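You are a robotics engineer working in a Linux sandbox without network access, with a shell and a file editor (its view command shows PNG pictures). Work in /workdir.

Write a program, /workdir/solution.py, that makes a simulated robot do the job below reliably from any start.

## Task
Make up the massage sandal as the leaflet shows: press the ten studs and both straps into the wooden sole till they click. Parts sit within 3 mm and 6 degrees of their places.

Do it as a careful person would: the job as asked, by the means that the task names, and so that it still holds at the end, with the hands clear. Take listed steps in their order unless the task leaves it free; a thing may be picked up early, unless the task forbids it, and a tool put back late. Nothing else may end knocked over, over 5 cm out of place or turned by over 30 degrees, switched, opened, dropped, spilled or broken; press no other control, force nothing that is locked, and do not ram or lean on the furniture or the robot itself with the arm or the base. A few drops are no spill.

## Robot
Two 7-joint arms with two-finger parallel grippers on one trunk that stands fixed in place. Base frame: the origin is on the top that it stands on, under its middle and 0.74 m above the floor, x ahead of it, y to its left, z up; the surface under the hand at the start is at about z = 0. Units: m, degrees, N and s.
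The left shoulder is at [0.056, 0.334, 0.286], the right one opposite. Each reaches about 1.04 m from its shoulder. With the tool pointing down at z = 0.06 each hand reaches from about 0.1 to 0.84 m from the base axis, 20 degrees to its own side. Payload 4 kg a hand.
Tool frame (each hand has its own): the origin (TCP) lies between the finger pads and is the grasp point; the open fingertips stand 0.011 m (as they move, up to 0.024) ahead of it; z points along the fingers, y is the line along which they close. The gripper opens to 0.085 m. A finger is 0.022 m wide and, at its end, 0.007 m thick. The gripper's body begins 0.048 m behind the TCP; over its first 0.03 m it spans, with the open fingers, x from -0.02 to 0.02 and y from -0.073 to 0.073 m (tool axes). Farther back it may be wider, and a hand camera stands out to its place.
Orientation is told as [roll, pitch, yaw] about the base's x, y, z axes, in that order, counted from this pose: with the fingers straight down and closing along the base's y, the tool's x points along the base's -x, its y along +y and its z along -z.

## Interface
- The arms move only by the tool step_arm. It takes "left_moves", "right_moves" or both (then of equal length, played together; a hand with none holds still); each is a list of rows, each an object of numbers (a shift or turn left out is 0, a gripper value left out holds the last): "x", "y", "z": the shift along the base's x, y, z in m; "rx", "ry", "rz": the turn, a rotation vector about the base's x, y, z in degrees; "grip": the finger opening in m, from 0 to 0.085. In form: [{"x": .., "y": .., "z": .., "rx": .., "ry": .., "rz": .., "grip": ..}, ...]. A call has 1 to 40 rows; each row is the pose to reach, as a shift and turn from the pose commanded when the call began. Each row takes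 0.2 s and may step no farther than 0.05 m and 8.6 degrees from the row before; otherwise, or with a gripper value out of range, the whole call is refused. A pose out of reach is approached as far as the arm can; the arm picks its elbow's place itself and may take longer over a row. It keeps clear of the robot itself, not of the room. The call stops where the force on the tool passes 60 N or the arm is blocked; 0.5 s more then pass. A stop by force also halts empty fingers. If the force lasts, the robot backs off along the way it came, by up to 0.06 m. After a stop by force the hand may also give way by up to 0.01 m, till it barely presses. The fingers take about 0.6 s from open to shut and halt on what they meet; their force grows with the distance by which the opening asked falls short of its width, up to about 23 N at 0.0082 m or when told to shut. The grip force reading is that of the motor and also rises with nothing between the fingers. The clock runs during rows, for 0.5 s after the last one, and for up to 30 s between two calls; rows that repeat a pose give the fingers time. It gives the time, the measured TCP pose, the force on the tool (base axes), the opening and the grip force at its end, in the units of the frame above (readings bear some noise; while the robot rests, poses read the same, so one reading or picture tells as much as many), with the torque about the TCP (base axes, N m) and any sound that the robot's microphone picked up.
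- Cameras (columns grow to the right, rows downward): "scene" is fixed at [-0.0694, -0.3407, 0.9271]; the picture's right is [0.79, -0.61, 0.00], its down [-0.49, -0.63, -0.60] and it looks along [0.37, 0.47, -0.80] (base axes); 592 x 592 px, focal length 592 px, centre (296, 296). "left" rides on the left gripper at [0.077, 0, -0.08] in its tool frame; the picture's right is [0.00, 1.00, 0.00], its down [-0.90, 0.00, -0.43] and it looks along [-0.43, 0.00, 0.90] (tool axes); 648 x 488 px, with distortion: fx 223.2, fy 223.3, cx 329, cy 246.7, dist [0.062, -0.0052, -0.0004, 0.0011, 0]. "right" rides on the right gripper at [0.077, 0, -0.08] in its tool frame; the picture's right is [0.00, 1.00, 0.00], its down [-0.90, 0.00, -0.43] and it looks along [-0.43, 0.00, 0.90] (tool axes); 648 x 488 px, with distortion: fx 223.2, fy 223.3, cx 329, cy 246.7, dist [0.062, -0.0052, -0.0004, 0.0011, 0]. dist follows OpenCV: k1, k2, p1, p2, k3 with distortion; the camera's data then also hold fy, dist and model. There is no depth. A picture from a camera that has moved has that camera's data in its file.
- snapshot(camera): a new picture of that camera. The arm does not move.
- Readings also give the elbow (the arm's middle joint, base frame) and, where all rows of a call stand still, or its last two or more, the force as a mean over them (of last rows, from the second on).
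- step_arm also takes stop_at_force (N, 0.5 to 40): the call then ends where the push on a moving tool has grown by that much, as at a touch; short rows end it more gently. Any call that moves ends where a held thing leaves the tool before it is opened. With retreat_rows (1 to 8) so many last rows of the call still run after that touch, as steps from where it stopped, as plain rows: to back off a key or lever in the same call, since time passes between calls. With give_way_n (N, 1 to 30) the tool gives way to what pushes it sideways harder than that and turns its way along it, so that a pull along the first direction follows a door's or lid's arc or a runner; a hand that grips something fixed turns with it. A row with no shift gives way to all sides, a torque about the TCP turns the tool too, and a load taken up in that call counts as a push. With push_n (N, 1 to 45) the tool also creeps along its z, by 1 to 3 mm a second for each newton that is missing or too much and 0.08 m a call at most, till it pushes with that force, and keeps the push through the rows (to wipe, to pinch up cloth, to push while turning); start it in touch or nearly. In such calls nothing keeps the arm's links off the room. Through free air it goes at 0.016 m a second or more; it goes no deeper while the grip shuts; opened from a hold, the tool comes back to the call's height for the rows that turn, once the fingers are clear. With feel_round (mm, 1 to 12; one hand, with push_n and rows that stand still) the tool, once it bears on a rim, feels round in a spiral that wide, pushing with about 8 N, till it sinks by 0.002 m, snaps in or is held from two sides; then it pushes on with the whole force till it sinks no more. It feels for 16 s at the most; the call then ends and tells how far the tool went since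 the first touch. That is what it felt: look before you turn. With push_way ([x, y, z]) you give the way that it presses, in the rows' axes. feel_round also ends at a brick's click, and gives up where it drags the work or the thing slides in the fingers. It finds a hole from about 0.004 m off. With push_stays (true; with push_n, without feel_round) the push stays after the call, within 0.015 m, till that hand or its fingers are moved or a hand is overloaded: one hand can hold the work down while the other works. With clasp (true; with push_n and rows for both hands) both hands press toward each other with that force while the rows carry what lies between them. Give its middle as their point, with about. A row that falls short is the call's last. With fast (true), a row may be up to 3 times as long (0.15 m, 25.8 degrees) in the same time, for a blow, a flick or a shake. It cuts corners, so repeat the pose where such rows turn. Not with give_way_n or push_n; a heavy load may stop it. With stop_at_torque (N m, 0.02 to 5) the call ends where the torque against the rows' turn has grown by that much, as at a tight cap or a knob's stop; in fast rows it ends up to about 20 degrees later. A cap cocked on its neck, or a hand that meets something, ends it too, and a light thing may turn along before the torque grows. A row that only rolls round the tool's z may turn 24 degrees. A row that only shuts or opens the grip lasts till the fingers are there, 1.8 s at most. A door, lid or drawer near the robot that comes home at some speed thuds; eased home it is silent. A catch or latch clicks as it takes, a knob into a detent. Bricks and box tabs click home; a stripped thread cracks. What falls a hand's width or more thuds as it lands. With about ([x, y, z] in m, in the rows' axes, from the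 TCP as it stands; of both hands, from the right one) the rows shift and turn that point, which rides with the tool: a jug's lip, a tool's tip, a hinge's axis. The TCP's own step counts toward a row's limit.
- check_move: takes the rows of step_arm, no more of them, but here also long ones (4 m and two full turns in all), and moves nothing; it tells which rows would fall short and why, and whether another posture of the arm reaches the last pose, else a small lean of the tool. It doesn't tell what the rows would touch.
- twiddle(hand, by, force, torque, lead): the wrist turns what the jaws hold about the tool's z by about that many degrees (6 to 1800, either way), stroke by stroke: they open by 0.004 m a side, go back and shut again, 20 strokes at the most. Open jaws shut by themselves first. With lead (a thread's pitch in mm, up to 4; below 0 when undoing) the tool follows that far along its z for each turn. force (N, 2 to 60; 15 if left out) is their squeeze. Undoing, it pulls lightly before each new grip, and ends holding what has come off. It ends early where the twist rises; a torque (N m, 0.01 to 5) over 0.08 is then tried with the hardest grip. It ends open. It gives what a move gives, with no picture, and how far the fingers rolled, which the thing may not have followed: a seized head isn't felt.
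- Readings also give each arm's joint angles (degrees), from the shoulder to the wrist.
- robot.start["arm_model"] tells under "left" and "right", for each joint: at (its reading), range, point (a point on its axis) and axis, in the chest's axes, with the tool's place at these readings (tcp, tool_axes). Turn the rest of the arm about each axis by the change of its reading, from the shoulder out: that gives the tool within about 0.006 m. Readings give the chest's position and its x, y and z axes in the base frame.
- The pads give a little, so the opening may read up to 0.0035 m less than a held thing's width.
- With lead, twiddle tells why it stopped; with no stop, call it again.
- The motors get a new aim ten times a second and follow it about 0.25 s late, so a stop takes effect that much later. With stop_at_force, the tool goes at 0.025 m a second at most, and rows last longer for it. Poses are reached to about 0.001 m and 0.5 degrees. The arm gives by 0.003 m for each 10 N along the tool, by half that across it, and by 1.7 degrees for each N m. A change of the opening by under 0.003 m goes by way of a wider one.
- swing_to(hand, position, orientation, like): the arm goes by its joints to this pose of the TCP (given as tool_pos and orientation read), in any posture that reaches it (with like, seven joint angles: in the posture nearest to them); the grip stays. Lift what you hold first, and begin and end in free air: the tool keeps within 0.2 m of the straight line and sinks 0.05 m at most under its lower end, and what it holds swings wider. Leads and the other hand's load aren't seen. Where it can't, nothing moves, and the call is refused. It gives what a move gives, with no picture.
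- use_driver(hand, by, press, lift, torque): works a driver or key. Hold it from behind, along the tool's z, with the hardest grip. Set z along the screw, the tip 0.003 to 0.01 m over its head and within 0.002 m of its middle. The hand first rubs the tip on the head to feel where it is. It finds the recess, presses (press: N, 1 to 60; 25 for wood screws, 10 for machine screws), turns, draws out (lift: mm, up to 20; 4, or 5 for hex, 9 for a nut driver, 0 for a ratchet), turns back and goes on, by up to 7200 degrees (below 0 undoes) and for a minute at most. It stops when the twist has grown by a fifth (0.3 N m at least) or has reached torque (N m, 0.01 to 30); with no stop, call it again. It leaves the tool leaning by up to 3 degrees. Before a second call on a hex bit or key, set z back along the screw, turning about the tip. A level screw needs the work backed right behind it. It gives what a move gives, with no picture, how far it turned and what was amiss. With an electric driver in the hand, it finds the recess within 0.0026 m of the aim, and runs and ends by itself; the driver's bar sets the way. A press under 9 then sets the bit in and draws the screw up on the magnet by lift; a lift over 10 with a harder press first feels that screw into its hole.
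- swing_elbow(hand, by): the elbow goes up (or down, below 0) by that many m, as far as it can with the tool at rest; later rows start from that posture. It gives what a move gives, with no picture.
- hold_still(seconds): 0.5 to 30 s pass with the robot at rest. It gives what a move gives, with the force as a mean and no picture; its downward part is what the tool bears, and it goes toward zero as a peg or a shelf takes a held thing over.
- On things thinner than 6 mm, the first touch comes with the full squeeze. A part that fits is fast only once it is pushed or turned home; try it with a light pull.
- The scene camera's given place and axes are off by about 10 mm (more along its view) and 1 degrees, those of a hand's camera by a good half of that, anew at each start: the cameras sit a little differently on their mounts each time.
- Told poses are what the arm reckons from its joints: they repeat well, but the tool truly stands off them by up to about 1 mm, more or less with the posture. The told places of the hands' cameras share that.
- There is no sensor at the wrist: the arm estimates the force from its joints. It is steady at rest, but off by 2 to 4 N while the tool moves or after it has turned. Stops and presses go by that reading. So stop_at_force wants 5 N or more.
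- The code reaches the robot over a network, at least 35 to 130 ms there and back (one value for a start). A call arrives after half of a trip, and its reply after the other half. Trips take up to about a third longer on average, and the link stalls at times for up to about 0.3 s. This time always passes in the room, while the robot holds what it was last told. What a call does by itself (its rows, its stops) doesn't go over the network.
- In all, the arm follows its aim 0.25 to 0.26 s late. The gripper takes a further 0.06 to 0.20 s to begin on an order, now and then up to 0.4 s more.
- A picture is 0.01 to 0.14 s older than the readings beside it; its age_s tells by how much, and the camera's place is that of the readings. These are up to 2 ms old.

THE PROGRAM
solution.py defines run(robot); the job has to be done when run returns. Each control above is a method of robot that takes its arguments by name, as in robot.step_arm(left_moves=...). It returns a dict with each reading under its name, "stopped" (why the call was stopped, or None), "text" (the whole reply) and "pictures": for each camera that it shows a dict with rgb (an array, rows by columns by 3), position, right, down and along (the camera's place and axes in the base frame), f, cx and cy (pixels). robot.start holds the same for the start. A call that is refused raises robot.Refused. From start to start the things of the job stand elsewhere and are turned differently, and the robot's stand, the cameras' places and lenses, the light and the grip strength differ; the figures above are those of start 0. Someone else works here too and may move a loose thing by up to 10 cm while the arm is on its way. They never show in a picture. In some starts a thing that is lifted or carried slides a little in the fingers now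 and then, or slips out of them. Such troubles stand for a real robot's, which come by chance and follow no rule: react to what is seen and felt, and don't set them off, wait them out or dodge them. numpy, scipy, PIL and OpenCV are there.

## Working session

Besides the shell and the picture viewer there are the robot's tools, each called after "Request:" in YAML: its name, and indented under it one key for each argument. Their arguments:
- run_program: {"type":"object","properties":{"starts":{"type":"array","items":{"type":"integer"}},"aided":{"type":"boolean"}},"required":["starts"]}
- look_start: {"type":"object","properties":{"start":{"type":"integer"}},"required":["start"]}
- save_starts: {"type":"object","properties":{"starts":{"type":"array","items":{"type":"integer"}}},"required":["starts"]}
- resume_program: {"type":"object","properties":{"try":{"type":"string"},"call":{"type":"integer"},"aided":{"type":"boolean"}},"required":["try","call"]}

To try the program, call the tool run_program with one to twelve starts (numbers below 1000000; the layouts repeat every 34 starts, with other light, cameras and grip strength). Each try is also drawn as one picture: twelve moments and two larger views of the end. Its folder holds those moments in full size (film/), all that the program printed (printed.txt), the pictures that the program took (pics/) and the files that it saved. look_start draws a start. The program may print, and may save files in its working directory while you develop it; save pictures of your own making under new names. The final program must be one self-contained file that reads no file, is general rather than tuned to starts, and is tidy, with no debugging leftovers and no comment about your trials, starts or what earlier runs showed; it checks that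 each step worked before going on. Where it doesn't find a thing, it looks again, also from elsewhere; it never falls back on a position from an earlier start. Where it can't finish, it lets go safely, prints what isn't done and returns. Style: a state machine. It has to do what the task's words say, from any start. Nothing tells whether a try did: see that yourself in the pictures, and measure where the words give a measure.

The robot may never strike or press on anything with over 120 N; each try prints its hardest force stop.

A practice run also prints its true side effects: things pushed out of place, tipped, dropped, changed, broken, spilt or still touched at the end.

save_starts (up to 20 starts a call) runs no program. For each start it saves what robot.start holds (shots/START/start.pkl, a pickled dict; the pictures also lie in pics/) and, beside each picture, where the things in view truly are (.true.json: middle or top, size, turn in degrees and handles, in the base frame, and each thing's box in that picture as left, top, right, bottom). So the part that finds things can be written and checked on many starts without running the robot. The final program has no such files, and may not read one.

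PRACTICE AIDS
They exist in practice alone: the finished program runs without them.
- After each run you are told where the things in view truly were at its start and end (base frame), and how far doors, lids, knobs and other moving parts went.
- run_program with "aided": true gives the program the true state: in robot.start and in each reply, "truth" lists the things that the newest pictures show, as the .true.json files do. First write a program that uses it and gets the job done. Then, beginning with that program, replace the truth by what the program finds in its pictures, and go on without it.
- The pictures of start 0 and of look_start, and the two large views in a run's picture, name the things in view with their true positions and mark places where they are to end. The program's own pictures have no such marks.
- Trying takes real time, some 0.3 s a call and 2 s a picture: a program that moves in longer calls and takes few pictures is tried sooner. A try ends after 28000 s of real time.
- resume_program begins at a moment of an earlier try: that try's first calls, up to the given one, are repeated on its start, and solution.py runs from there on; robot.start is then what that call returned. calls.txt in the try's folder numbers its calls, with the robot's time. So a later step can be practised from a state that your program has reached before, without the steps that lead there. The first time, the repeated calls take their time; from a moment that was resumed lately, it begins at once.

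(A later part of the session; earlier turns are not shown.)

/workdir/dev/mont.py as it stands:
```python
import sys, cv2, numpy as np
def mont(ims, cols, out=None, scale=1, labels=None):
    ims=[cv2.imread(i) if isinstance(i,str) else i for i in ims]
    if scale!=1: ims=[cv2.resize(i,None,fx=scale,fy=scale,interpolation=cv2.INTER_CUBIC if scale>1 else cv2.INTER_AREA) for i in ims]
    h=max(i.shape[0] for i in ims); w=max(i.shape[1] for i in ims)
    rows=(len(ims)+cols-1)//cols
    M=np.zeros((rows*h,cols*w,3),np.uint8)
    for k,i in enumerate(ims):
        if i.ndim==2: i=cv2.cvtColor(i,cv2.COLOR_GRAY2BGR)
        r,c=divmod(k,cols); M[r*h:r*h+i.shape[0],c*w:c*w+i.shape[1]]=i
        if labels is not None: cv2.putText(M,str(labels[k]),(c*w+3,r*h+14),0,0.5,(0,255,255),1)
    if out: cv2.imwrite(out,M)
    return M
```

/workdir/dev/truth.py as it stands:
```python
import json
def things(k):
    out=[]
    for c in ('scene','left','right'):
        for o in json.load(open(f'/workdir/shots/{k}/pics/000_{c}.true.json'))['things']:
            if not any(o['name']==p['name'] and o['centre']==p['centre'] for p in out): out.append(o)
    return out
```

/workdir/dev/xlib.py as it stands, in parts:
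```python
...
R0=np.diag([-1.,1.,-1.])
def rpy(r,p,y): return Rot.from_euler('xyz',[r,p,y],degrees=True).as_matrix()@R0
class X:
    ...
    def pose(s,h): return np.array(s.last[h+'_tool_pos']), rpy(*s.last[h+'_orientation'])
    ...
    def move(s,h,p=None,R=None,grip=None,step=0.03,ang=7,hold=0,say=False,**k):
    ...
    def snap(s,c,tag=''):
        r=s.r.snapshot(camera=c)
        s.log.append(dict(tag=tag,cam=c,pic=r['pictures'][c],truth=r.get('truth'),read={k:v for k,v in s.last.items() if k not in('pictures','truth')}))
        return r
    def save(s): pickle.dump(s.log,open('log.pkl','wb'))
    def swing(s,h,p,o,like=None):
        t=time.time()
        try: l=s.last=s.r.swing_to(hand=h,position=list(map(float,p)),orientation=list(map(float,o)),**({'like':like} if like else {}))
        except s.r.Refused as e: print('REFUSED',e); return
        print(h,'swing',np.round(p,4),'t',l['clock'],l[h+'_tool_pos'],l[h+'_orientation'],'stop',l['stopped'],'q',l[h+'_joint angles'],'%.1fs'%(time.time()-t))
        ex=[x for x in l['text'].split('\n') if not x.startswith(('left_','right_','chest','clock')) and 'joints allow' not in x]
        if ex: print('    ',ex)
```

Request:
run_program:
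  starts: [0]
  aided: true

```text
start 0: the program ran to its end; ended at 72 s after 64 calls; force stops 0; side effects: none; picture: runs/004_start0/film.png
truly, at the start (base frame, m): wooden sole middle [0.371, 0.142, 0.014], turned -105.0 degrees; red massage stud middle [0.127, 0.084, 0.012], turned -23.0 degrees; blue massage stud middle [0.21, 0.061, 0.012], turned 50.0 degrees; blue massage stud middle [0.211, -0.151, 0.012], turned 89.0 degrees; yellow massage stud middle [0.213, 0.099, 0.014], turned 4.0 degrees; yellow massage stud middle [0.197, -0.113, 0.014], turned 87.0 degrees; red massage stud middle [0.442, 0.551, 0.012], turned 124.0 degrees; red massage stud middle [0.207, 0.267, 0.012], turned 117.0 degrees; blue massage stud middle [0.313, -0.245, 0.02], turned -169.0 degrees; yellow massage stud middle [0.438, -0.042, 0.014], turned 0.0 degrees; blue massage stud middle [0.224, 0.332, 0.012], turned -5.0 degrees; brown instep strap middle [0.196, 0.408, 0.035], turned 155.0 degrees; black toe strap middle [0.441, -0.202, 0.013], turned 178.0 degrees; sandal leaflet middle [0.595, 0.105, 0.133], turned -91.0 degrees; sandal parts board middle [0.323, -0.145, 0.009], turned -90.0 degrees; sandal parts board middle [0.323, 0.405, 0.009], turned -90.0 degrees
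truly, at the end (base frame, m): wooden sole middle [0.37, 0.142, 0.014], turned -104.0 degrees; red massage stud middle [0.395, 0.245, 0.03], turned -4.0 degrees; blue massage stud middle [0.403, 0.208, 0.03], turned 74.0 degrees; blue massage stud middle [0.211, -0.151, 0.012], turned 89.0 degrees; yellow massage stud middle [0.362, 0.164, 0.035], turned -80.0 degrees; yellow massage stud middle [0.197, -0.113, 0.014], turned 87.0 degrees; red massage stud middle [0.442, 0.551, 0.012], turned 124.0 degrees; red massage stud middle [0.207, 0.267, 0.012], turned 117.0 degrees; blue massage stud middle [0.313, -0.245, 0.02], turned -169.0 degrees; yellow massage stud middle [0.438, -0.042, 0.014], turned 0.0 degrees; blue massage stud middle [0.224, 0.332, 0.012], turned -5.0 degrees; brown instep strap middle [0.196, 0.408, 0.035], turned 155.0 degrees; black toe strap middle [0.441, -0.202, 0.013], turned 178.0 degrees; sandal leaflet middle [0.595, 0.105, 0.133], turned -91.0 degrees; sandal parts board middle [0.323, 0.405, 0.009], turned -90.0 degrees; upturned shoe middle [0.478, -0.38, 0.08], turned -90.0 degrees
 None 2.6s
left -> [0.4068 0.208  0.1   ] t 53.4 [0.4065, 0.2084, 0.1002] [-0.1, -0.3, 20.0] F [0.2, 1.0, -0.1] gap 0.0277 0.0 stop None 1.5s
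[('wooden sole', [0.37, 0.142, 0.014], 0), ('blue massage stud', [0.403, 0.208, 0.03], 0)]
left -> [0.213 0.099 0.1  ] t 55.6 [0.2129, 0.0988, 0.1003] [0.2, -0.1, -0.2] F [-0.1, 0.1, 1.2] gap 0.0335 0.0 stop None 2.0s
left -> [0.213 0.099 0.06 ] t 56.6 [0.2132, 0.1, 0.0597] [-0.2, 0.5, -0.1] F [0.2, 1.0, 0.8] gap 0.0335 0.1 stop None 1.0s
left -> [0.213 0.099 0.036] t 57.8 [0.2131, 0.0986, 0.0355] [-0.1, 0.0, 0.3] F [0.4, -0.5, -0.4] gap 0.0335 0.0 stop None 1.4s
left -> None t 58.7 [0.2132, 0.0984, 0.0363] [-0.1, 0.0, 0.2] F [0.4, -0.5, -0.2] gap 0.014 22.7 stop None 1.4s
left -> [0.213 0.099 0.1  ] t 59.9 [0.2135, 0.0987, 0.0997] [-0.1, 0.0, 0.3] F [0.0, 0.6, -1.3] gap 0.014 22.9 stop None 1.6s
left -> [0.3774 0.1824 0.1   ] t 62.0 [0.3777, 0.1831, 0.0999] [0.3, -0.1, 19.9] F [-0.4, -1.1, 0.7] gap 0.014 22.4 stop None 3.3s
left -> [0.3774 0.1824 0.07  ] t 62.8 [0.376, 0.1821, 0.0691] [0.1, 0.0, 19.7] F [-0.7, -0.9, -1.3] gap 0.014 22.6 stop None 1.4s
left -> [0.3774 0.1824 0.068 ] t 63.5 [0.3776, 0.1825, 0.0686] [0.1, -0.1, 20.3] F [0.1, -1.1, -1.2] gap 0.014 23.1 stop None 1.1s
left -> [0.3774 0.1824 0.059 ] t 65.2 [0.3787, 0.1819, 0.0639] [-0.2, 0.1, 19.9] F [-0.5, 1.5, 2.0] gap 0.014 22.7 stop stopped in row 5 (left hand): the force on the tool changed by as much as was asked; the commanded pose now lies on the row's line, as far along as the tool got 2.6s
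     ["stopped in row 5 (left hand): the force on the tool changed by as much as was asked; the commanded pose now lies on the row's line, as far along as the tool got"]
left -> None t 66.2 [0.3786, 0.1819, 0.0638] [-0.2, 0.1, 19.9] F [-0.6, 1.1, 0.8] gap 0.0277 0.1 stop None 1.5s
left -> [0.3774 0.1824 0.1   ] t 67.1 [0.3773, 0.1829, 0.1003] [-0.2, 0.0, 19.9] F [-0.5, 0.9, 1.3] gap 0.0277 0.1 stop None 1.0s
[('wooden sole', [0.37, 0.142, 0.014], 0)]
left -> [0.3774 0.1824 0.08  ] t 68.3 [0.3766, 0.1818, 0.0794] [0.2, -0.3, 19.9] F [1.2, 1.4, 1.9] gap 0.0 18.9 stop None 1.4s
left -> None t 69.8 [0.3785, 0.1823, 0.0615] [0.0, -0.4, 20.0] F [1.8, 2.8, 8.2] gap 0.0 12.7 stop None 2.5s
left -> None t 71.2 [0.3787, 0.1823, 0.0618] [0.0, -0.5, 20.0] F [0.7, 0.7, 1.7] gap 0.0281 0.0 stop None 1.8s
left -> [0.3774 0.1824 0.1   ] t 72.1 [0.3753, 0.1818, 0.0972] [0.1, 0.2, 20.1] F [0.0, -0.8, 0.2] gap 0.0281 0.0 stop None 1.4s
[('wooden sole', [0.37, 0.142, 0.014], 0)]
```

```bash
cd /workdir; head -42 runs/004_start0/printed.txt | cut -c1-330; python3 - <<'E'
import sys; sys.path.insert(0,'dev')
from mont import *
import pickle
L=pickle.load(open('runs/004_start0/log.pkl','rb'))
mont([l['pic']['rgb'][220:340,240:390,::-1] for l in L],5,'v/a.png',scale=2.3)
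E
```

```text
right swing [ 0.35 -0.3   0.35] t 2.1 [0.3502, -0.3006, 0.3499] [0.2, 0.2, -40.0] stop None q [-6.9, -2.4, -11.5, 100.9, -0.7, 81.5, 135.6] 2.8s
left swing [0.127 0.084 0.12 ] t 7.5 [0.1266, 0.084, 0.1198] [0.3, 0.0, 0.1] stop None q [63.2, 13.2, -13.3, 135.4, 5.7, 32.2, 98.8] 7.0s
left -> [0.127 0.084 0.1  ] t 8.8 [0.1271, 0.0841, 0.1004] [-0.3, -0.1, 0.0] F [2.3, 0.2, -0.9] gap 0.0335 0.0 stop None 2.2s
left -> [0.127 0.084 0.06 ] t 9.7 [0.1269, 0.0835, 0.0591] [0.1, 0.1, 0.0] F [0.5, -0.9, -0.5] gap 0.0335 0.1 stop None 1.3s
left -> [0.127 0.084 0.036] t 10.9 [0.1277, 0.0848, 0.0368] [0.1, 0.1, 0.0] F [1.4, -1.0, -0.9] gap 0.0335 0.0 stop None 1.5s
left -> None t 12.0 [0.1273, 0.0844, 0.0368] [0.0, 0.1, 0.0] F [1.4, -1.3, -0.7] gap 0.0202 22.7 stop None 1.8s
left -> [0.127 0.084 0.1  ] t 13.2 [0.127, 0.0837, 0.1002] [0.0, 0.1, 0.0] F [2.2, -1.0, -0.8] gap 0.0202 22.9 stop None 2.1s
left -> [0.3969 0.2451 0.1   ] t 16.0 [0.3971, 0.246, 0.0988] [0.1, -0.2, 19.7] F [2.0, -1.3, 0.6] gap 0.0202 22.4 stop None 5.8s
left -> [0.3969 0.2451 0.07  ] t 16.8 [0.3963, 0.2444, 0.0712] [-0.1, 0.0, 20.2] F [2.4, 0.3, -1.0] gap 0.0202 22.4 stop None 1.3s
left -> [0.3969 0.2451 0.068 ] t 17.5 [0.3972, 0.2458, 0.067] [-0.1, 0.1, 20.2] F [2.0, 0.0, -0.4] gap 0.0202 22.4 stop None 1.4s
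left -> [0.3969 0.2451 0.064 ] t 18.7 [0.3973, 0.2443, 0.0651] [-0.1, 0.1, 19.7] F [2.4, 0.0, -0.7] gap 0.0202 22.9 stop None 2.0s
left -> [0.3969 0.2451 0.062 ] t 19.8 [0.3968, 0.2447, 0.0619] [0.1, -0.5, 20.2] F [4.1, -0.9, -0.6] gap 0.0202 22.8 stop None 2.9s
left -> [0.3969 0.2451 0.06  ] t 21.0 [0.3973, 0.2451, 0.06] [0.1, 0.3, 19.7] F [1.7, -2.6, -0.6] gap 0.0202 22.7 stop None 2.2s
left -> [0.3969 0.2451 0.058 ] t 22.1 [0.3967, 0.2455, 0.0584] [-0.2, 0.1, 20.1] F [3.8, -2.8, 0.9] gap 0.0202 22.6 stop None 2.5s
left -> [0.3969 0.2451 0.056 ] t 23.2 [0.3968, 0.2451, 0.0555] [0.0, -0.3, 20.2] F [3.4, -2.1, 0.0] gap 0.0202 22.5 stop None 2.3s
left -> [0.3969 0.2451 0.054 ] t 24.4 [0.3967, 0.2452, 0.0545] [-0.1, 0.2, 19.8] F [3.5, -0.9, 0.8] gap 0.0202 22.6 stop None 2.6s
     ['heard: snap']
left -> [0.3969 0.2451 0.052 ] t 25.5 [0.3968, 0.2452, 0.0544] [-0.1, 0.2, 19.8] F [2.2, -0.2, 7.0] gap 0.0202 22.4 stop None 3.4s
left -> [0.3969 0.2451 0.05  ] t 26.7 [0.3967, 0.2453, 0.054] [0.2, -0.2, 20.4] F [-0.6, 0.8, 16.8] gap 0.0202 22.7 stop None 2.3s
left -> [0.3969 0.2451 0.048 ] t 27.8 [0.3968, 0.2453, 0.0523] [0.1, -0.2, 20.0] F [-3.6, 3.0, 27.9] gap 0.0202 23.0 stop None 2.5s
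left -> None t 29.5 [0.3968, 0.2452, 0.0523] [0.1, -0.2, 19.9] F [4.1, -0.8, -1.6] gap 0.0277 0.0 stop None 3.3s
     ['heard: pop']
left -> [0.3969 0.2451 0.1   ] t 30.4 [0.3979, 0.2449, 0.0891] [-0.2, 0.1, 19.9] F [1.5, -1.4, -0.2] gap 0.0277 0.0 stop None 2.0s
[('wooden sole', [0.371, 0.142, 0.014], 0), ('red massage stud', [0.396, 0.245, 0.03], 0)]
left -> [0.21  0.061 0.1  ] t 32.8 [0.2089, 0.0608, 0.099] [0.4, 0.2, 0.1] F [1.7, 0.7, -0.3] gap 0.0335 0.1 stop None 3.0s
left -> [0.21  0.061 0.06 ] t 33.7 [0.2098, 0.0612, 0.0604] [0.1, -0.1, 0.1] F [1.9, -0.5, 1.0] gap 0.0335 0.0 stop None 1.1s
left -> [0.21  0.061 0.036] t 34.9 [0.2106, 0.0609, 0.0357] [-0.3, 0.2, 0.1] F [1.3, -0.1, 0.7] gap 0.0335 0.0 stop None 1.4s
left -> None t 36.1 [0.2106, 0.0609, 0.0357] [-0.3, 0.2, 0.1] F [1.5, 0.0, 0.4] gap 0.0158 23.0 stop None 2.2s
left -> [0.21  0.061 0.1  ] t 37.3 [0.21, 0.0606, 0.1009] [-0.1, -0.2, 0.0] F [2.8, 1.2, -1.5] gap 0.0158 22.9 stop None 2.3s
left -> [0.4068 0.208  0.1   ] t 39.6 [0.4067, 0.2092, 0.0997] [0.0, 0.1, 19.7] F [1.6, -1.2, 0.1] gap 0.0158 23.4 stop None 3.7s
left -> [0.4068 0.208  0.07  ] t 40.4 [0.4074, 0.2077, 0.0694] [0.0, -0.1, 20.2] F [0.9, -0.1, -0.8] gap 0.0158 22.9 stop None 1.1s
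left -> [0.4068 0.208  0.068 ] t 41.1 [0.4054, 0.2074, 0.0682] [0.0, -0.1, 20.2] F [1.1, -0.1, -0.4] gap 0.0158 22.8 stop None 1.5s
left -> [0.4068 0.208  0.05  ] t 42.9 [0.4074, 0.2075, 0.0635] [0.0, -0.1, 19.7] F [0.2, -0.8, 1.3] gap 0.0158 22.8 stop stopped in row 6 (left hand): the force on the tool changed by as much as was asked; the commanded pose now lies on the row's line, as far along as the tool got 2.9s
     ["stopped in row 6 (left hand): the force on the tool changed by as much as was asked; the commanded pose now lies on the row's line, as far along as the tool got"]
left -> None t 51.4 [0.404, 0.2085, 0.0524] [0.0, -0.2, 19.6] F [-1.6, -0.1, 0.6] gap 0.0155 22.6 stop stopped in row 3 (left hand): it sank and bears again, or is held from two sides; the commanded pose is now the measured one 19.9s
     ['the left tool went since the first touch: [-0.0033, 0.0012, -0.0108]', 'heard: snap', 'stopped in row 3 (left hand): it sank and bears again, or is held from two sides; the commanded pose is now the measured one']
left -> None t 52.3 [0.4048, 0.208, 0.0523] [0.0, -0.2, 19.6] F [-0.4, -0.6, -0.9] gap 0.0277 0.2 stop None 2.6s
left -> [0.4068 0.208  0.1   ] t 53.4 [0.4065, 0.2084, 0.1002] [-0.1, -0.3, 20.0] F [0.2, 1.0, -0.1] gap 0.0277 0.0 stop None 1.5s
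[('wooden sole', [0.37, 0.142, 0.014], 0), ('blue massage stud', [0.403, 0.208, 0.03], 0)]
left -> [0.213 0.099 0.1  ] t 55.6 [0.2129, 0.0988, 0.1003] [0.2, -0.1, -0.2] F [-0.1, 0.1, 1.2] gap 0.0335 0.0 stop None 2.0s
left -> [0.213 0.099 0.06 ] t 56.6 [0.2132, 0.1, 0.0597] [-0.2, 0.5, -0.1] F [0.2, 1.0, 0.8] gap 0.0335 0.1 stop None 1.0s
left -> [0.213 0.099 0.036] t 57.8 [0.2131, 0.0986, 0.0355] [-0.1, 0.0, 0.3] F [0.4, -0.5, -0.4] gap 0.0335 0.0 stop None 1.4s
```

View /workdir/v/a.png

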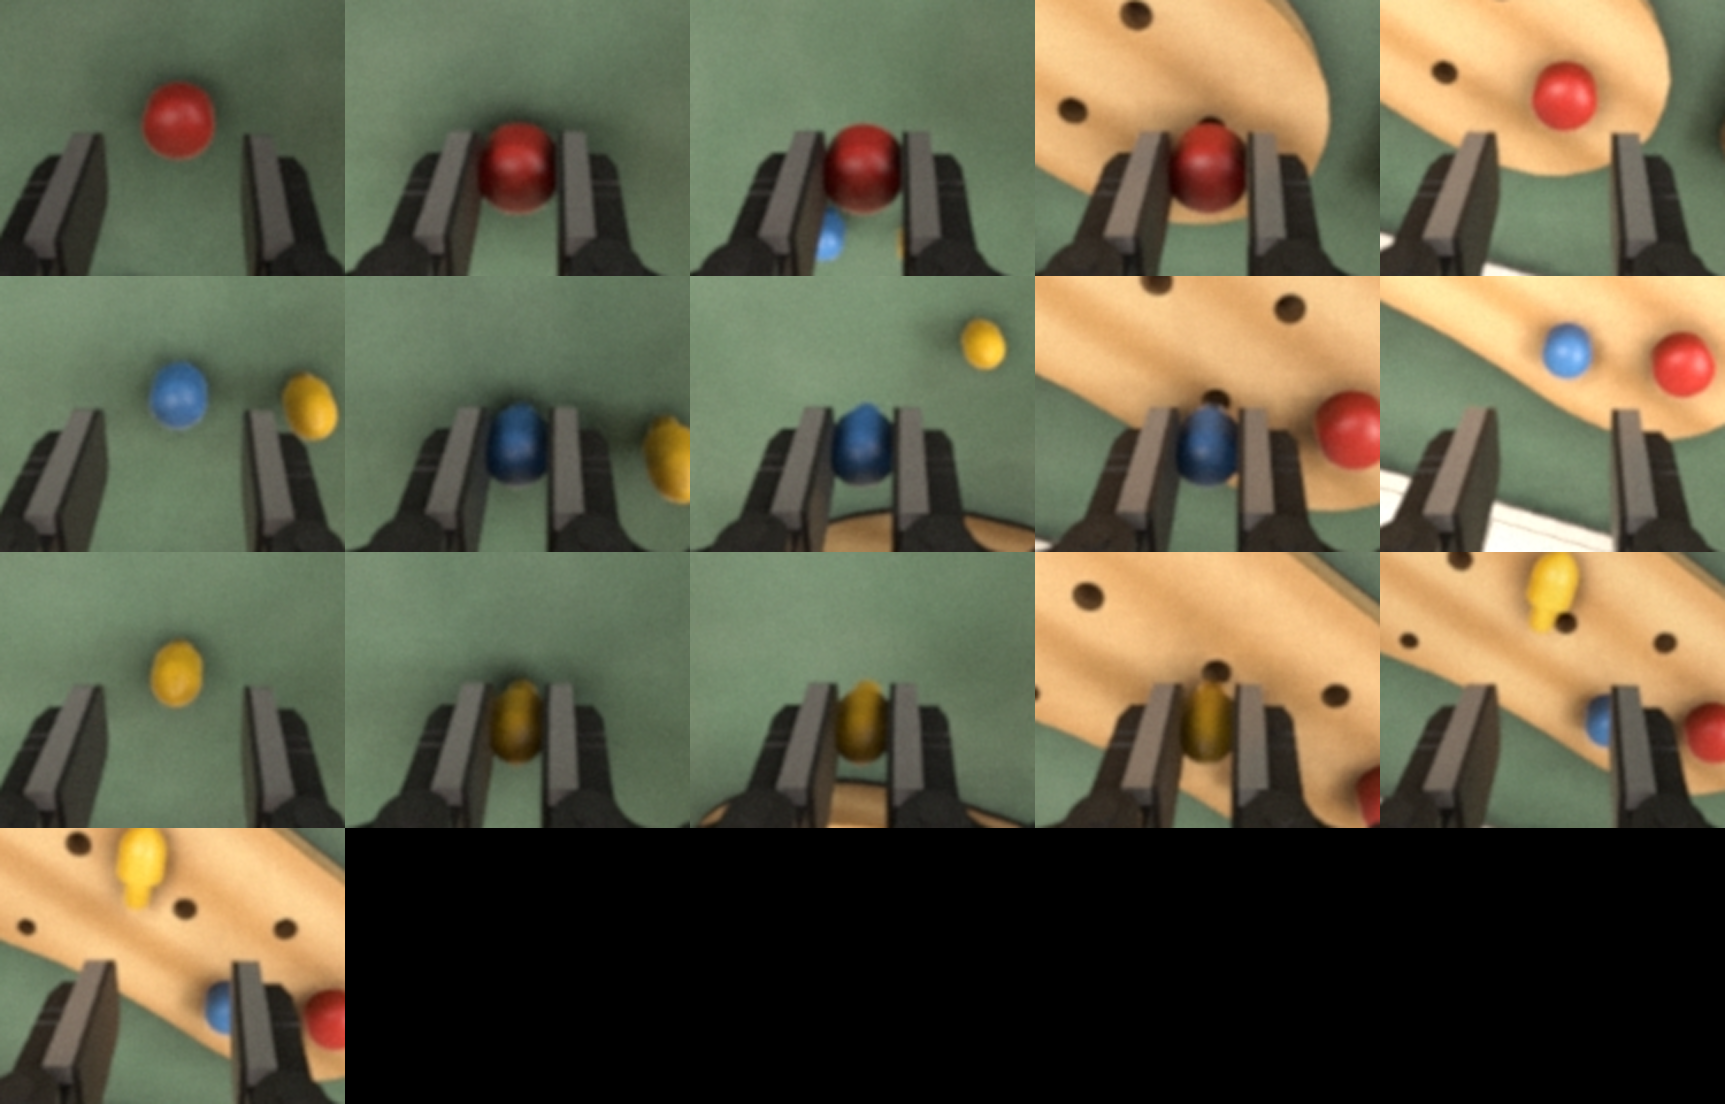

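```bash
cd /workdir; cat > dev/kin.py <<'E'
def rz(a):
    c,s=np.cos(np.radians(a)),np.sin(np.radians(a)); return np.array([[c,-s,0],[s,c,0],[0,0,1.]])
def ry(a):
    c,s=np.cos(np.radians(a)),np.sin(np.radians(a)); return np.array([[c,0,s],[0,1.,0],[-s,0,c]])
def rx(a):
    c,s=np.cos(np.radians(a)),np.sin(np.radians(a)); return np.array([[1.,0,0],[0,c,-s],[0,s,c]])
def wrap(a): return (a+180)%360-180
class Kin:
    def __init__(s,start,h):
        m=start['arm_model'][h]; P=np.array(m['point'])+start['chest position']
        s.S=np.r_[P[0,:2],P[1,2]]; s.sg=-np.sign(m['axis'][0][2])
        s.L1=np.linalg.norm(P[3]-P[1]); s.L2=np.linalg.norm(P[5]-P[3]); s.L3=np.linalg.norm(np.array(m['tcp'])-m['point'][5])
    def fk(s,q):
        U=rz(-s.sg*q[0])@ry(q[1]); F=U@rz(s.sg*q[2])@ry(q[3]); R=F@rz(s.sg*q[4])@ry(q[5])@rz(s.sg*q[6]+180)
        return s.S+s.L1*U[:,2]+s.L2*F[:,2]+s.L3*R[:,2],R
    def ik(s,p,R):
        w=np.array(p)-s.L3*R[:,2]-s.S; d=np.linalg.norm(w)
        j4=np.degrees(np.arccos(np.clip((d*d-s.L1**2-s.L2**2)/(2*s.L1*s.L2),-1,1)))
        a=np.degrees(np.arctan2(w[1],w[0]))
        j2=np.degrees(np.arccos(w[2]/d)-np.arctan2(s.L2*np.sin(np.radians(j4)),s.L1+s.L2*np.cos(np.radians(j4))))
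        M=(rz(a)@ry(j2+j4)).T@R
        j5=np.degrees(np.arctan2(M[1,2],M[0,2])); j6=np.degrees(np.arccos(M[2,2]))
        if abs(j5)>90: j5=wrap(j5+180); j6=-j6
        N=(rz(j5)@ry(j6)).T@M
        return np.array([-s.sg*a,j2,0,j4,s.sg*j5,j6,s.sg*wrap(np.degrees(np.arctan2(N[1,0],N[0,0]))-180)])
def ori(R): return Rot.from_matrix(R@R0).as_euler('xyz',degrees=True)
def jswing(x,h,p,R):
    k=Kin(x.r.start,h); q=k.ik(p,R); print('  like',q.round(1)); x.swing(h,p,ori(R),[float(v) for v in q])
def jstep(x,h,p,R,grip=None):
    k=Kin(x.r.start,h); p0,Rc=x.pose(h); q0=k.ik(p0,Rc); q1=k.ik(p,R)
    for n in range(1,41):
        P=[k.fk(q0+(q1-q0)*i/n) for i in range(n+1)]
        if all(np.linalg.norm(a[0]-b[0])<0.048 and Rot.from_matrix(a[1]@b[1].T).magnitude()<np.radians(8.3) for a,b in zip(P,P[1:])): break
    rows=[dict(zip(['x','y','z','rx','ry','rz'],map(float,np.r_[a-p0,Rot.from_matrix(b@Rc.T).as_rotvec(degrees=True)]))) for a,b in P[1:]]
    if grip is not None: rows[0]['grip']=grip
    t=time.time(); c=x.last['clock']
    try: l=x.last=x.r.step_arm(**{h+'_moves':rows})
    except x.r.Refused as e: print('REFUSED',e); return
    print(h,'jstep',np.round(p,4),n,'dt %.1f'%(l['clock']-c),l[h+'_tool_pos'],l[h+'_orientation'],'stop',l['stopped'],'q',l[h+'_joint angles'],'want',q1.round(0),'%.1fs'%(time.time()-t))
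    ex=[x for x in l['text'].split('\n') if not x.startswith(('left_','right_','chest','clock')) and 'joints allow' not in x]
    if ex: print('    ',ex)
E
cat dev/xlib.py dev/kin.py > /tmp/k.py; cat >> /tmp/k.py <<'E'
for n in (0,1,2):
  s=pickle.load(open(f'shots/{n}/start.pkl','rb'))
  for h in ('left','right'):
    k=Kin(s,h); p,R=k.fk(s[h+'_joint angles']); print(k.S,k.L1,k.L2,k.L3,(p-s[h+'_tool_pos']).round(4),ori(R).round(1),k.ik(p,R).round(1))
E
python3 /tmp/k.py
cat > dev/e3.py <<'E'
def run(robot):
    x=X(robot); T=robot.start['truth']
    sole=[o for o in T if 'sole' in o['name']][0]; c=np.array(sole['centre'][:2])
    for h,sg in (('left',1),('right',-1)):
        p,R=x.pose(h); x.move(h,[p[0],p[1],0.36])
        jswing(x,h,[0.33,sg*0.45,0.33],rpy(0,0,sg*90)); x.snap(h,'survey')
    def view(h,tgt,yaw,pitch,dist,tag):
        R=rpy(0,pitch,yaw); a=R@np.array([-0.26,0,0.966]); p=np.array(tgt)-a*dist-R@[0.077,0,-0.08]
        jstep(x,h,p,R); time.sleep(0.2); x.snap(h,tag)
    for h,sg in (('left',1),('right',-1)):
        if h=='left':
            jstep(x,h,[0.2,0.62,0.25],rpy(0,10,90)); x.snap(h,'survey')
            jstep(x,h,[0.42,0.5,0.28],rpy(0,10,45)); x.snap(h,'survey')
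            jstep(x,h,[0.33,0.25,0.28],rpy(0,10,10)); x.snap(h,'survey')
        else:
            jstep(x,h,[0.40,-0.2,0.28],rpy(0,10,-10)); x.snap(h,'survey')
            jstep(x,h,[0.28,-0.05,0.28],rpy(0,10,0)); x.snap(h,'survey')
        a=np.degrees(np.arctan2(c[1]-sg*0.33,c[0]-0.06))
        for dy,pt,d in ((30,0,0.2),(85,15,0.17),(140,0,0.22)):
            view(h,[*c,0.028],a+sg*dy,pt,d,'cal')
        st=[o for o in T if ('brown' if h=='left' else 'black') in o['name']]
        if st:
            s=np.array(st[0]['centre']); a=np.degrees(np.arctan2(s[1]-sg*0.33,s[0]-0.06))
            for dy,pt,d in ((25,15,0.17),(90,-20,0.2),(90,40,0.2)):
                view(h,s,a+sg*dy,pt,d,'strap')
        jstep(x,h,[0.33,sg*0.45,0.33],rpy(0,0,sg*90))
    x.save()
E
cat dev/xlib.py dev/kin.py dev/e3.py > solution.py; python3 - <<'E'
import sys; sys.path.insert(0,'/workdir/dev')
from truth import *
for k in range(34):
    print(k,[(o['name'][:5],o['centre'][:2],o['yaw'],o['tilt']) for o in things(k) if 'strap' in o['name']])
E
```

```text
[0.0599 0.3298 0.2857] 0.4208861366212957 0.31450788543373603 0.30950003231017603 [ 0.0138  0.0004 -0.007 ] [ 0.  -0.1 -0. ] [  4.3  16.2   0.   95.7   0.   68.1 175.7]
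[ 0.0599 -0.3302  0.2857] 0.4208226348475091 0.31437299502342747 0.3095000646203487 [ 0.0058  0.0016 -0.003 ] [ 0. -0. -0.] [ 31.1  22.6   0.   84.1  -0.   73.2 148.8]
[0.06   0.3301 0.2857] 0.4208346349814853 0.3143421702540084 0.3095005492725336 [-0.0008  0.013  -0.007 ] [ 0.  0. -0.] [  8.8   1.    0.   99.9   0.   79.2 171.2]
[ 0.06   -0.3299  0.2857] 0.42081811985702333 0.3144633682958955 0.3095002100160838 [ 0.0038  0.0006 -0.0011] [ 0.   0.1 -0.1] [ 3.88e+01  1.21e+01  0.00e+00  8.50e+01 -1.00e-01  8.29e+01  1.41e+02]
[0.0599 0.33   0.286 ] 0.4208489634061132 0.3144177634930953 0.3095010500789941 [-0.0073  0.0014  0.0026] [-0.  -0.1 -0.1] [-8.000e+00  1.540e+01  0.000e+00  8.900e+01 -1.000e-01  7.550e+01
 -1.718e+02]
[ 0.0599 -0.33    0.286 ] 0.42079250230963006 0.314416443590344 0.30950027463638863 [ 0.0008 -0.001  -0.0003] [0. 0. 0.] [ 45.1  20.7   0.   86.3  -0.   73.  134.9]
0 [('brown', [0.196, 0.408], 155.0, 0), ('black', [0.441, -0.202], 178.0, 90)]
1 [('brown', [0.299, 0.627], 167.0, 0), ('black', [0.323, -0.153], -90.0, 0)]
2 [('black', [0.198, -0.179], 167.0, 0)]
3 [('brown', [0.127, 0.197], -86.0, 0), ('black', [0.275, -0.186], -94.0, 0)]
4 [('brown', [0.14, 0.361], 177.0, 0), ('black', [0.135, -0.236], -164.0, 0)]
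5 [('brown', [0.178, 0.398], -36.0, 0), ('black', [0.461, -0.128], 81.0, 5)]
6 [('brown', [0.384, 0.629], -162.0, 0), ('black', [0.398, -0.195], -78.0, 0)]
7 [('brown', [0.169, 0.381], 81.0, 0), ('black', [0.469, -0.167], 29.0, 0)]
8 [('brown', [0.173, 0.338], -54.0, 0), ('black', [0.16, -0.117], -153.0, 0)]
9 [('brown', [0.145, 0.381], 178.0, 0), ('black', [0.167, -0.109], 131.0, 0)]
10 [('brown', [0.216, 0.25], -140.0, 0), ('black', [0.176, -0.248], -159.0, 0)]
11 [('brown', [0.405, 0.4], -4.0, 0), ('black', [0.178, -0.048], -83.0, 0)]
12 [('brown', [0.102, 0.471], 139.0, 0), ('black', [0.193, -0.121], 167.0, 0)]
13 [('brown', [0.155, 0.311], -22.0, 0), ('black', [0.346, -0.173], -89.0, 0)]
14 [('brown', [0.323, 0.463], -90.0, 0), ('black', [0.163, -0.188], 26.0, 0)]
15 [('brown', [0.13, 0.484], -137.0, 0), ('black', [0.155, 0.059], 119.0, 0)]
16 [('brown', [0.174, 0.51], 117.0, 90), ('black', [0.384, -0.192], 112.0, 0)]
17 [('brown', [0.435, 0.29], -24.0, 0), ('black', [0.336, -0.224], 108.0, 90)]
18 [('brown', [0.332, 0.639], 126.0, 0), ('black', [0.463, -0.219], 88.0, 0)]
19 [('brown', [0.494, 0.424], 160.0, 0), ('black', [0.374, -0.219], 98.0, 0)]
20 [('brown', [0.203, 0.31], -136.0, 0), ('black', [0.323, -0.153], -90.0, 0)]
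21 [('brown', [0.419, 0.538], 30.0, 0), ('black', [0.178, -0.26], 82.0, 0)]
22 [('brown', [0.161, 0.456], 68.0, 0), ('black', [0.414, -0.192], 170.0, 0)]
23 [('brown', [0.142, 0.491], -140.0, 0), ('black', [0.42, -0.252], -47.0, 0)]
24 [('brown', [0.212, 0.628], 89.0, 0), ('black', [0.232, -0.174], 178.0, 90)]
25 [('brown', [0.151, 0.473], -170.0, 0), ('black', [0.193, -0.141], 33.0, 0)]
26 [('brown', [0.129, 0.414], -91.0, 0), ('black', [0.191, -0.049], -1.0, 0)]
27 [('brown', [0.447, 0.574], 38.0, 90), ('black', [0.145, 0.036], 174.0, 0)]
28 [('brown', [0.245, 0.619], -89.0, 0), ('black', [0.44, 0.019], 178.0, 0)]
29 [('brown', [0.47, 0.53], -168.0, 0), ('black', [0.333, -0.176], -51.0, 8)]
30 [('brown', [0.318, 0.594], -93.0, 0), ('black', [0.205, -0.157], 180.0, 0)]
31 [('brown', [0.159, 0.248], 71.0, 0), ('black', [0.211, -0.057], 124.0, 0)]
32 [('brown', [0.353, 0.559], 90.0, 0), ('black', [0.133, -0.111], 30.0, 0)]
33 [('brown', [0.478, 0.461], -113.0, 0), ('black', [0.437, -0.045], 1.0, 0)]
```

Request:
run_program:
  starts: [27,32,28]
  aided: true

```text
start 27: the program ran to its end; ended at 66 s after 42 calls; force stops 0; side effects: none; picture: runs/005_start27/film.png
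truly, at the start (base frame, m): wooden sole middle [0.329, 0.199, 0.014], turned -95.0 degrees; red massage stud middle [0.436, -0.029, 0.012], turned 138.0 degrees; blue massage stud middle [0.183, 0.431, 0.012], turned -168.0 degrees; blue massage stud middle [0.433, -0.21, 0.012], turned -8.0 degrees; yellow massage stud middle [0.434, 0.263, 0.014], turned 17.0 degrees; yellow massage stud middle [0.226, 0.179, 0.014], turned 107.0 degrees; red massage stud middle [0.463, 0.457, 0.012], turned -173.0 degrees; red massage stud middle [0.237, 0.24, 0.012], turned -122.0 degrees; blue massage stud middle [0.234, 0.105, 0.012], turned 62.0 degrees; yellow massage stud middle [0.405, 0.009, 0.014], turned 41.0 degrees; blue massage stud middle [0.434, 0.307, 0.012], turned 141.0 degrees; brown instep strap middle [0.447, 0.574, 0.018], turned 38.0 degrees; black toe strap middle [0.145, 0.036, 0.028], turned 174.0 degrees; sandal parts board middle [0.323, -0.095, 0.009], turned -90.0 degrees; sandal leaflet middle [0.615, 0.178, 0.133], turned -91.0 degrees; upturned shoe middle [0.478, -0.33, 0.08], turned -90.0 degrees
truly, at the end (base frame, m): wooden sole middle [0.329, 0.199, 0.014], turned -95.0 degrees; blue massage stud middle [0.183, 0.431, 0.012], turned -168.0 degrees; yellow massage stud middle [0.434, 0.263, 0.014], turned 17.0 degrees; yellow massage stud middle [0.226, 0.179, 0.014], turned 107.0 degrees; red massage stud middle [0.463, 0.457, 0.012], turned -173.0 degrees; red massage stud middle [0.237, 0.24, 0.012], turned -122.0 degrees; blue massage stud middle [0.234, 0.105, 0.012], turned 62.0 degrees; blue massage stud middle [0.434, 0.307, 0.012], turned 141.0 degrees; brown instep strap middle [0.447, 0.574, 0.018], turned 38.0 degrees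; black toe strap middle [0.145, 0.036, 0.028], turned 174.0 degrees; upturned shoe middle [0.478, -0.33, 0.08], turned -90.0 degrees; sandal parts board middle [0.328, 0.463, 0.009], turned -96.0 degrees
  0. 128.   0.  43.  43.] 1.8s
left jstep [0.4759 0.619  0.0909] 12 dt 4.2 [0.4769, 0.6181, 0.0901] [0.0, 14.8, 56.9] stop None q [-43.3, 49.8, -10.8, 73.9, 3.0, 70.7, 157.0] want [-38.  49.   0.  74.  -5.  71. 163.] 3.7s
left jstep [0.4551 0.5611 0.1329] 10 dt 3.0 [0.4546, 0.5614, 0.1327] [-0.3, -20.1, 122.2] stop None q [-4.1, 35.1, 20.4, 98.1, 10.4, 52.5, 72.7] want [-17.  34.   0.  97.  23.  56.  61.] 2.3s
left jstep [0.398  0.6518 0.0886] 10 dt 3.2 [0.3981, 0.6524, 0.0883] [0.3, 40.3, 122.6] stop None q [-69.1, 51.3, -7.3, 85.2, -30.0, 69.6, 138.1] want [-65.  51.   0.  86. -35.  72. 142.] 2.5s
left jstep [0.33 0.45 0.33] 9 dt 2.9 [0.3299, 0.4495, 0.3301] [0.0, -0.1, 89.7] stop None q [-38.0, -1.3, -13.6, 103.6, -0.2, 77.7, 114.9] want [-24.  -2.   0. 104.   0.  78. 114.] 2.4s
right jstep [ 0.4  -0.2   0.28] 10 dt 2.9 [0.3999, -0.1988, 0.28] [0.0, 9.9, -10.1] stop None q [0.0, 17.4, -22.8, 93.3, 1.4, 78.9, 147.2] want [ 17.  16.   0.  94.  -5.  79. 154.] 3.0s
right jstep [ 0.28 -0.05  0.28] 5 dt 1.9 [0.2787, -0.0509, 0.2799] [-0.3, 10.0, 0.1] stop None q [20.5, 16.2, -32.6, 96.4, 1.0, 76.2, 127.2] want [ 46.  13.   0.  97.  -7.  77. 136.] 1.5s
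right jstep [0.35   0.2126 0.1412] 7 dt 2.4 [0.3505, 0.2127, 0.1406] [0.2, 0.0, 32.9] stop None q [48.9, 53.1, -30.2, 59.9, 24.7, 72.6, 136.9] want [ 62.  50.   0.  61.  -0.  70. 151.] 1.9s
right jstep [0.3786 0.179  0.1009] 7 dt 2.6 [0.3796, 0.1783, 0.1015] [0.2, 15.1, -21.8] stop None q [39.4, 55.9, -25.3, 62.3, 6.5, 68.2, 100.6] want [ 51.  53.   0.  63. -15.  69. 114.] 2.3s
right jstep [0.3335 0.1797 0.1605] 7 dt 2.4 [0.3332, 0.1799, 0.1611] [-0.1, 0.0, -77.2] stop None q [59.4, 43.5, -4.3, 69.3, 3.1, 67.4, 39.0] want [62. 43.  0. 69. -0. 67. 41.] 1.6s
right jstep [0.178  0.0781 0.1009] 16 dt 4.2 [0.1778, 0.0779, 0.1002] [0.3, 15.0, 52.1] stop None q [46.2, 46.9, -41.0, 91.9, 23.5, 65.6, 138.9] want [ 70.  39.   0.  93.  -5.  62. 165.] 3.4s
right jstep [0.1302 0.0394 0.1429] 10 dt 3.0 [0.1302, 0.0397, 0.1436] [0.0, -20.2, -13.2] stop None q [84.3, 26.7, -14.3, 111.2, 31.4, 54.9, 48.2] want [ 95.  26.   0. 112.  25.  52.  55.] 2.9s
right jstep [0.2345 0.0152 0.0986] 11 dt 3.3 [0.2343, 0.0159, 0.0987] [0.2, 40.3, -12.6] stop None q [16.2, 50.8, -37.2, 99.1, -7.3, 58.9, 124.9] want [ 39.  44.   0. 100. -33.  67. 150.] 2.8s
right jstep [ 0.33 -0.45  0.33] 13 dt 3.6 [0.3288, -0.451, 0.3301] [0.2, -0.1, -90.6] stop None q [-33.8, -1.6, -9.0, 103.9, -0.3, 77.5, 114.2] want [-24.  -2.   0. 104.  -0.  78. 114.] 3.1s

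start 32: the program ran to its end; ended at 64 s after 42 calls; force stops 0; side effects: none; picture: runs/005_start32/film.png
truly, at the start (base frame, m): wooden sole middle [0.249, 0.12, 0.014], turned -85.0 degrees; red massage stud middle [0.154, 0.037, 0.012], turned -78.0 degrees; blue massage stud middle [0.16, 0.333, 0.012], turned 150.0 degrees; blue massage stud middle [0.318, -0.232, 0.02], turned -13.0 degrees; yellow massage stud middle [0.395, 0.14, 0.014], turned -167.0 degrees; yellow massage stud middle [0.15, 0.133, 0.014], turned 147.0 degrees; red massage stud middle [0.155, 0.273, 0.012], turned -157.0 degrees; red massage stud middle [0.372, 0.262, 0.012], turned 63.0 degrees; blue massage stud middle [0.156, 0.173, 0.012], turned 21.0 degrees; yellow massage stud middle [0.374, 0.034, 0.014], turned -169.0 degrees; blue massage stud middle [0.387, 0.08, 0.012], turned -41.0 degrees; brown instep strap middle [0.353, 0.559, 0.035], turned 90.0 degrees; black toe strap middle [0.133, -0.111, 0.028], turned 30.0 degrees; upturned shoe middle [0.428, -0.38, 0.08], turned -90.0 degrees; sandal parts board middle [0.277, -0.173, 0.009], turned -92.0 degrees; sandal leaflet middle [0.552, 0.087, 0.133], turned -86.0 degrees
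truly, at the end (base frame, m): wooden sole middle [0.249, 0.12, 0.014], turned -85.0 degrees; red massage stud middle [0.154, 0.037, 0.012], turned -78.0 degrees; blue massage stud middle [0.16, 0.333, 0.012], turned 150.0 degrees; blue massage stud middle [0.318, -0.232, 0.02], turned -13.0 degrees; yellow massage stud middle [0.395, 0.14, 0.014], turned -167.0 degrees; yellow massage stud middle [0.15, 0.133, 0.014], turned 147.0 degrees; red massage stud middle [0.155, 0.273, 0.012], turned -157.0 degrees; red massage stud middle [0.372, 0.262, 0.012], turned 63.0 degrees; blue massage stud middle [0.156, 0.173, 0.012], turned 21.0 degrees; yellow massage stud middle [0.374, 0.034, 0.014], turned -169.0 degrees; blue massage stud middle [0.387, 0.08, 0.012], turned -41.0 degrees; brown instep strap middle [0.353, 0.559, 0.035], turned 90.0 degrees; black toe strap middle [0.133, -0.111, 0.028], turned 30.0 degrees; upturned shoe middle [0.428, -0.38, 0.08], turned -90.0 degrees; sandal parts board middle [0.286, 0.415, 0.009], turned -88.0 degrees; sandal parts board middle [0.277, -0.173, 0.009], turned -92.0 degrees
30.   0.  42.  43.] 2.5s
left jstep [0.3773 0.6067 0.1079] 14 dt 4.6 [0.3776, 0.606, 0.1086] [-0.2, 14.9, 63.0] stop None q [-44.9, 38.2, -0.3, 93.4, -5.2, 62.6, 164.6] want [-45.  38.   0.  93.  -5.  63. 165.] 3.4s
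left jstep [0.3624 0.547  0.1499] 10 dt 3.6 [0.3619, 0.548, 0.1491] [0.0, -20.1, 128.0] stop None q [2.6, 26.5, 31.2, 112.9, 8.5, 48.6, 72.5] want [-20.  25.   0. 112.  24.  53.  56.] 3.3s
left jstep [0.2964 0.6314 0.1056] 11 dt 3.1 [0.296, 0.6313, 0.1057] [0.1, 39.8, 127.8] stop None q [-71.6, 42.6, 6.7, 101.0, -36.4, 70.0, 153.1] want [-76.  43.   0. 101. -33.  68. 150.] 3.4s
left jstep [0.33 0.45 0.33] 8 dt 2.6 [0.3296, 0.45, 0.3303] [-0.2, 0.1, 90.3] stop None q [-29.1, -1.6, -4.6, 103.9, -0.3, 77.6, 114.3] want [-24.  -2.   0. 104.   0.  78. 114.] 2.2s
right jstep [ 0.4  -0.2   0.28] 10 dt 2.7 [0.4001, -0.1997, 0.2804] [0.1, 10.1, -10.1] stop None q [-0.4, 17.6, -23.0, 93.1, 1.3, 79.2, 147.5] want [ 17.  16.   0.  94.  -5.  79. 154.] 3.5s
right jstep [ 0.28 -0.05  0.28] 5 dt 1.9 [0.2802, -0.0502, 0.2803] [-0.3, 9.6, -0.2] stop None q [20.5, 16.1, -32.7, 96.4, 1.2, 76.0, 126.8] want [ 46.  13.   0.  97.  -7.  77. 137.] 1.5s
right jstep [0.2689 0.1351 0.1412] 6 dt 1.9 [0.2689, 0.135, 0.14] [0.1, 0.5, 37.4] stop None q [45.9, 41.2, -33.5, 86.4, 24.3, 60.1, 132.2] want [ 66.  36.   0.  88.  -0.  56. 151.] 1.5s
right jstep [0.2999 0.1037 0.1009] 7 dt 2.3 [0.3001, 0.1034, 0.1021] [0.1, 14.6, -17.7] stop None q [37.4, 43.9, -25.2, 88.4, 3.8, 54.5, 103.2] want [ 52.  41.   0.  89. -17.  56. 120.] 1.7s
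right jstep [0.2549 0.1011 0.1605] 7 dt 2.3 [0.2551, 0.1013, 0.1608] [0.3, 0.3, -73.1] stop None q [62.3, 30.6, -4.8, 94.1, 3.0, 55.0, 38.7] want [66. 31.  0. 94. -0. 55. 42.] 1.7s
right jstep [ 0.1698 -0.0722  0.1009] 15 dt 3.9 [0.1696, -0.0728, 0.1006] [-0.3, 14.7, 46.7] stop None q [33.9, 32.4, -39.5, 120.2, 18.8, 49.4, 141.3] want [ 62.  26.   0. 121.  -6.  48. 168.] 3.8s
right jstep [ 0.1186 -0.1062  0.1429] 10 dt 2.9 [0.1182, -0.1051, 0.1434] [0.3, -20.0, -18.5] stop None q [86.4, 12.9, -14.8, 134.2, 28.8, 47.1, 38.0] want [ 99.  12.   0. 135.  25.  46.  43.] 2.2s
right jstep [ 0.2202 -0.1401  0.0986] 12 dt 3.3 [0.2201, -0.1399, 0.098] [0.1, 40.3, -18.1] stop None q [2.3, 39.7, -24.6, 119.9, -14.0, 54.3, 147.4] want [ 20.  36.   0. 121. -28.  59. 164.] 3.1s
right jstep [ 0.33 -0.45  0.33] 12 dt 4.1 [0.3311, -0.4504, 0.3298] [0.0, -0.1, -89.9] stop None q [-23.7, -1.4, 0.4, 103.8, 0.1, 77.6, 114.2] want [-24.  -2.   0. 104.  -0.  78. 114.] 3.6s

start 28: the program ran to its end; ended at 63 s after 42 calls; force stops 0; side effects: none; picture: runs/005_start28/film.png
truly, at the start (base frame, m): wooden sole middle [0.324, 0.178, 0.014], turned -90.0 degrees; red massage stud middle [0.23, -0.199, 0.012], turned 83.0 degrees; blue massage stud middle [0.218, 0.066, 0.012], turned -55.0 degrees; blue massage stud middle [0.305, 0.009, 0.012], turned 94.0 degrees; yellow massage stud middle [0.405, 0.144, 0.014], turned -147.0 degrees; yellow massage stud middle [0.222, 0.227, 0.014], turned 151.0 degrees; red massage stud middle [0.445, 0.203, 0.012], turned -153.0 degrees; red massage stud middle [0.223, 0.289, 0.012], turned 31.0 degrees; blue massage stud middle [0.435, -0.151, 0.008], turned -83.0 degrees; yellow massage stud middle [0.182, 0.028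, 0.014], turned -161.0 degrees; blue massage stud middle [0.157, 0.451, 0.012], turned -79.0 degrees; brown instep strap middle [0.245, 0.619, 0.035], turned -89.0 degrees; black toe strap middle [0.44, 0.019, 0.028], turned 178.0 degrees; sandal parts board middle [0.323, -0.095, 0.009], turned -90.0 degrees; upturned shoe middle [0.478, -0.33, 0.08], turned -90.0 degrees; sandal leaflet middle [0.597, 0.228, 0.133], turned -82.0 degrees
truly, at the end (base frame, m): wooden sole middle [0.324, 0.178, 0.014], turned -90.0 degrees; red massage stud middle [0.23, -0.199, 0.012], turned 83.0 degrees; blue massage stud middle [0.218, 0.066, 0.012], turned -55.0 degrees; blue massage stud middle [0.305, 0.009, 0.012], turned 94.0 degrees; yellow massage stud middle [0.405, 0.144, 0.014], turned -147.0 degrees; yellow massage stud middle [0.222, 0.227, 0.014], turned 151.0 degrees; red massage stud middle [0.445, 0.203, 0.012], turned -153.0 degrees; red massage stud middle [0.223, 0.289, 0.012], turned 31.0 degrees; blue massage stud middle [0.435, -0.151, 0.008], turned -83.0 degrees; yellow massage stud middle [0.182, 0.028, 0.014], turned -161.0 degrees; blue massage stud middle [0.157, 0.451, 0.012], turned -79.0 degrees; brown instep strap middle [0.245, 0.619, 0.035], turned -89.0 degrees; black toe strap middle [0.44, 0.019, 0.028], turned 178.0 degrees; upturned shoe middle [0.478, -0.33, 0.08], turned -90.0 degrees; sandal parts board middle [0.329, 0.466, 0.009], turned -85.0 degrees; sandal leaflet middle [0.597, 0.228, 0.133], turned -82.0 degrees
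7.  10.   0. 127.   0.  43.  43.] 2.0s
left jstep [0.2521 0.672  0.1079] 13 dt 3.5 [0.2502, 0.673, 0.1079] [-0.1, 15.1, 82.1] stop None q [-60.0, 35.5, 7.2, 99.4, -9.6, 60.2, 170.2] want [-64.  36.   0.  99.  -5.  60. 165.] 2.7s
left jstep [0.2578 0.6108 0.1499] 10 dt 2.9 [0.259, 0.6097, 0.1495] [0.3, -20.0, 147.8] stop None q [-8.7, 25.1, 39.3, 117.5, 5.3, 47.3, 74.3] want [-38.  22.   0. 117.  25.  51.  53.] 2.1s
left jstep [0.1676 0.6686 0.1056] 11 dt 3.3 [0.1677, 0.6691, 0.1055] [-0.7, 39.8, 146.9] stop None q [-88.3, 41.0, 14.2, 106.1, -39.4, 70.6, 160.4] want [-98.  41.   0. 105. -32.  66. 152.] 2.3s
left jstep [0.33 0.45 0.33] 10 dt 2.8 [0.3296, 0.4494, 0.33] [0.0, -0.1, 90.2] stop None q [-29.9, -1.6, -5.7, 103.8, -0.1, 77.7, 114.0] want [-24.  -2.   0. 104.   0.  78. 114.] 2.0s
right jstep [ 0.4  -0.2   0.28] 10 dt 2.6 [0.4, -0.1993, 0.2801] [0.1, 9.9, -10.2] stop None q [0.2, 17.4, -22.3, 93.3, 1.2, 78.9, 147.4] want [ 17.  16.   0.  94.  -5.  79. 154.] 2.7s
right jstep [ 0.28 -0.05  0.28] 5 dt 1.8 [0.2792, -0.0506, 0.2797] [-0.1, 9.9, 0.0] stop None q [20.6, 16.1, -32.3, 96.5, 0.8, 76.0, 127.5] want [ 46.  13.   0.  97.  -7.  77. 136.] 2.0s
right jstep [0.3451 0.1914 0.1412] 7 dt 2.9 [0.3468, 0.1919, 0.1435] [0.1, -0.1, 32.4] stop None q [47.1, 50.3, -30.4, 65.6, 24.4, 70.0, 136.0] want [ 61.  47.   0.  67.  -0.  67. 151.] 2.7s
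right jstep [0.3734 0.1576 0.1009] 7 dt 3.0 [0.3729, 0.1575, 0.0992] [0.2, 15.0, -22.1] stop None q [37.7, 53.3, -25.1, 68.5, 5.9, 64.6, 101.2] want [ 50.  51.   0.  69. -16.  66. 115.] 2.8s
right jstep [0.3283 0.1587 0.1605] 7 dt 2.4 [0.3279, 0.158, 0.1603] [0.1, 0.3, -77.7] stop None q [59.0, 40.5, -3.7, 75.4, 2.5, 64.0, 39.4] want [61. 41.  0. 75. -0. 65. 41.] 1.7s
right jstep [0.491  0.0351 0.1009] 12 dt 3.3 [0.4912, 0.0352, 0.1005] [0.2, 14.7, 17.7] stop None q [26.4, 59.0, -27.9, 56.2, 17.0, 82.3, 148.8] want [ 38.  56.   0.  56.  -5.  82. 161.] 2.4s
right jstep [0.4297 0.0302 0.1429] 10 dt 3.0 [0.4293, 0.0294, 0.1431] [-0.2, -19.8, -47.5] stop None q [54.0, 39.8, -2.5, 84.0, 23.4, 63.3, 64.5] want [56. 40.  0. 84. 22. 63. 65.] 2.2s
right jstep [ 0.5022 -0.0487  0.0986] 10 dt 2.9 [0.5021, -0.0477, 0.0992] [0.3, 40.0, -47.1] stop None q [-0.6, 58.5, -28.2, 72.3, -13.1, 70.6, 120.3] want [ 13.  55.   0.  73. -35.  77. 135.] 2.8s
right jstep [ 0.33 -0.45  0.33] 12 dt 4.1 [0.3306, -0.4497, 0.3297] [-0.3, 0.2, -90.2] stop None q [-33.5, -1.0, -9.1, 103.3, -0.2, 78.0, 114.2] want [-24.  -2.   0. 104.  -0.  78. 114.] 4.0s
```

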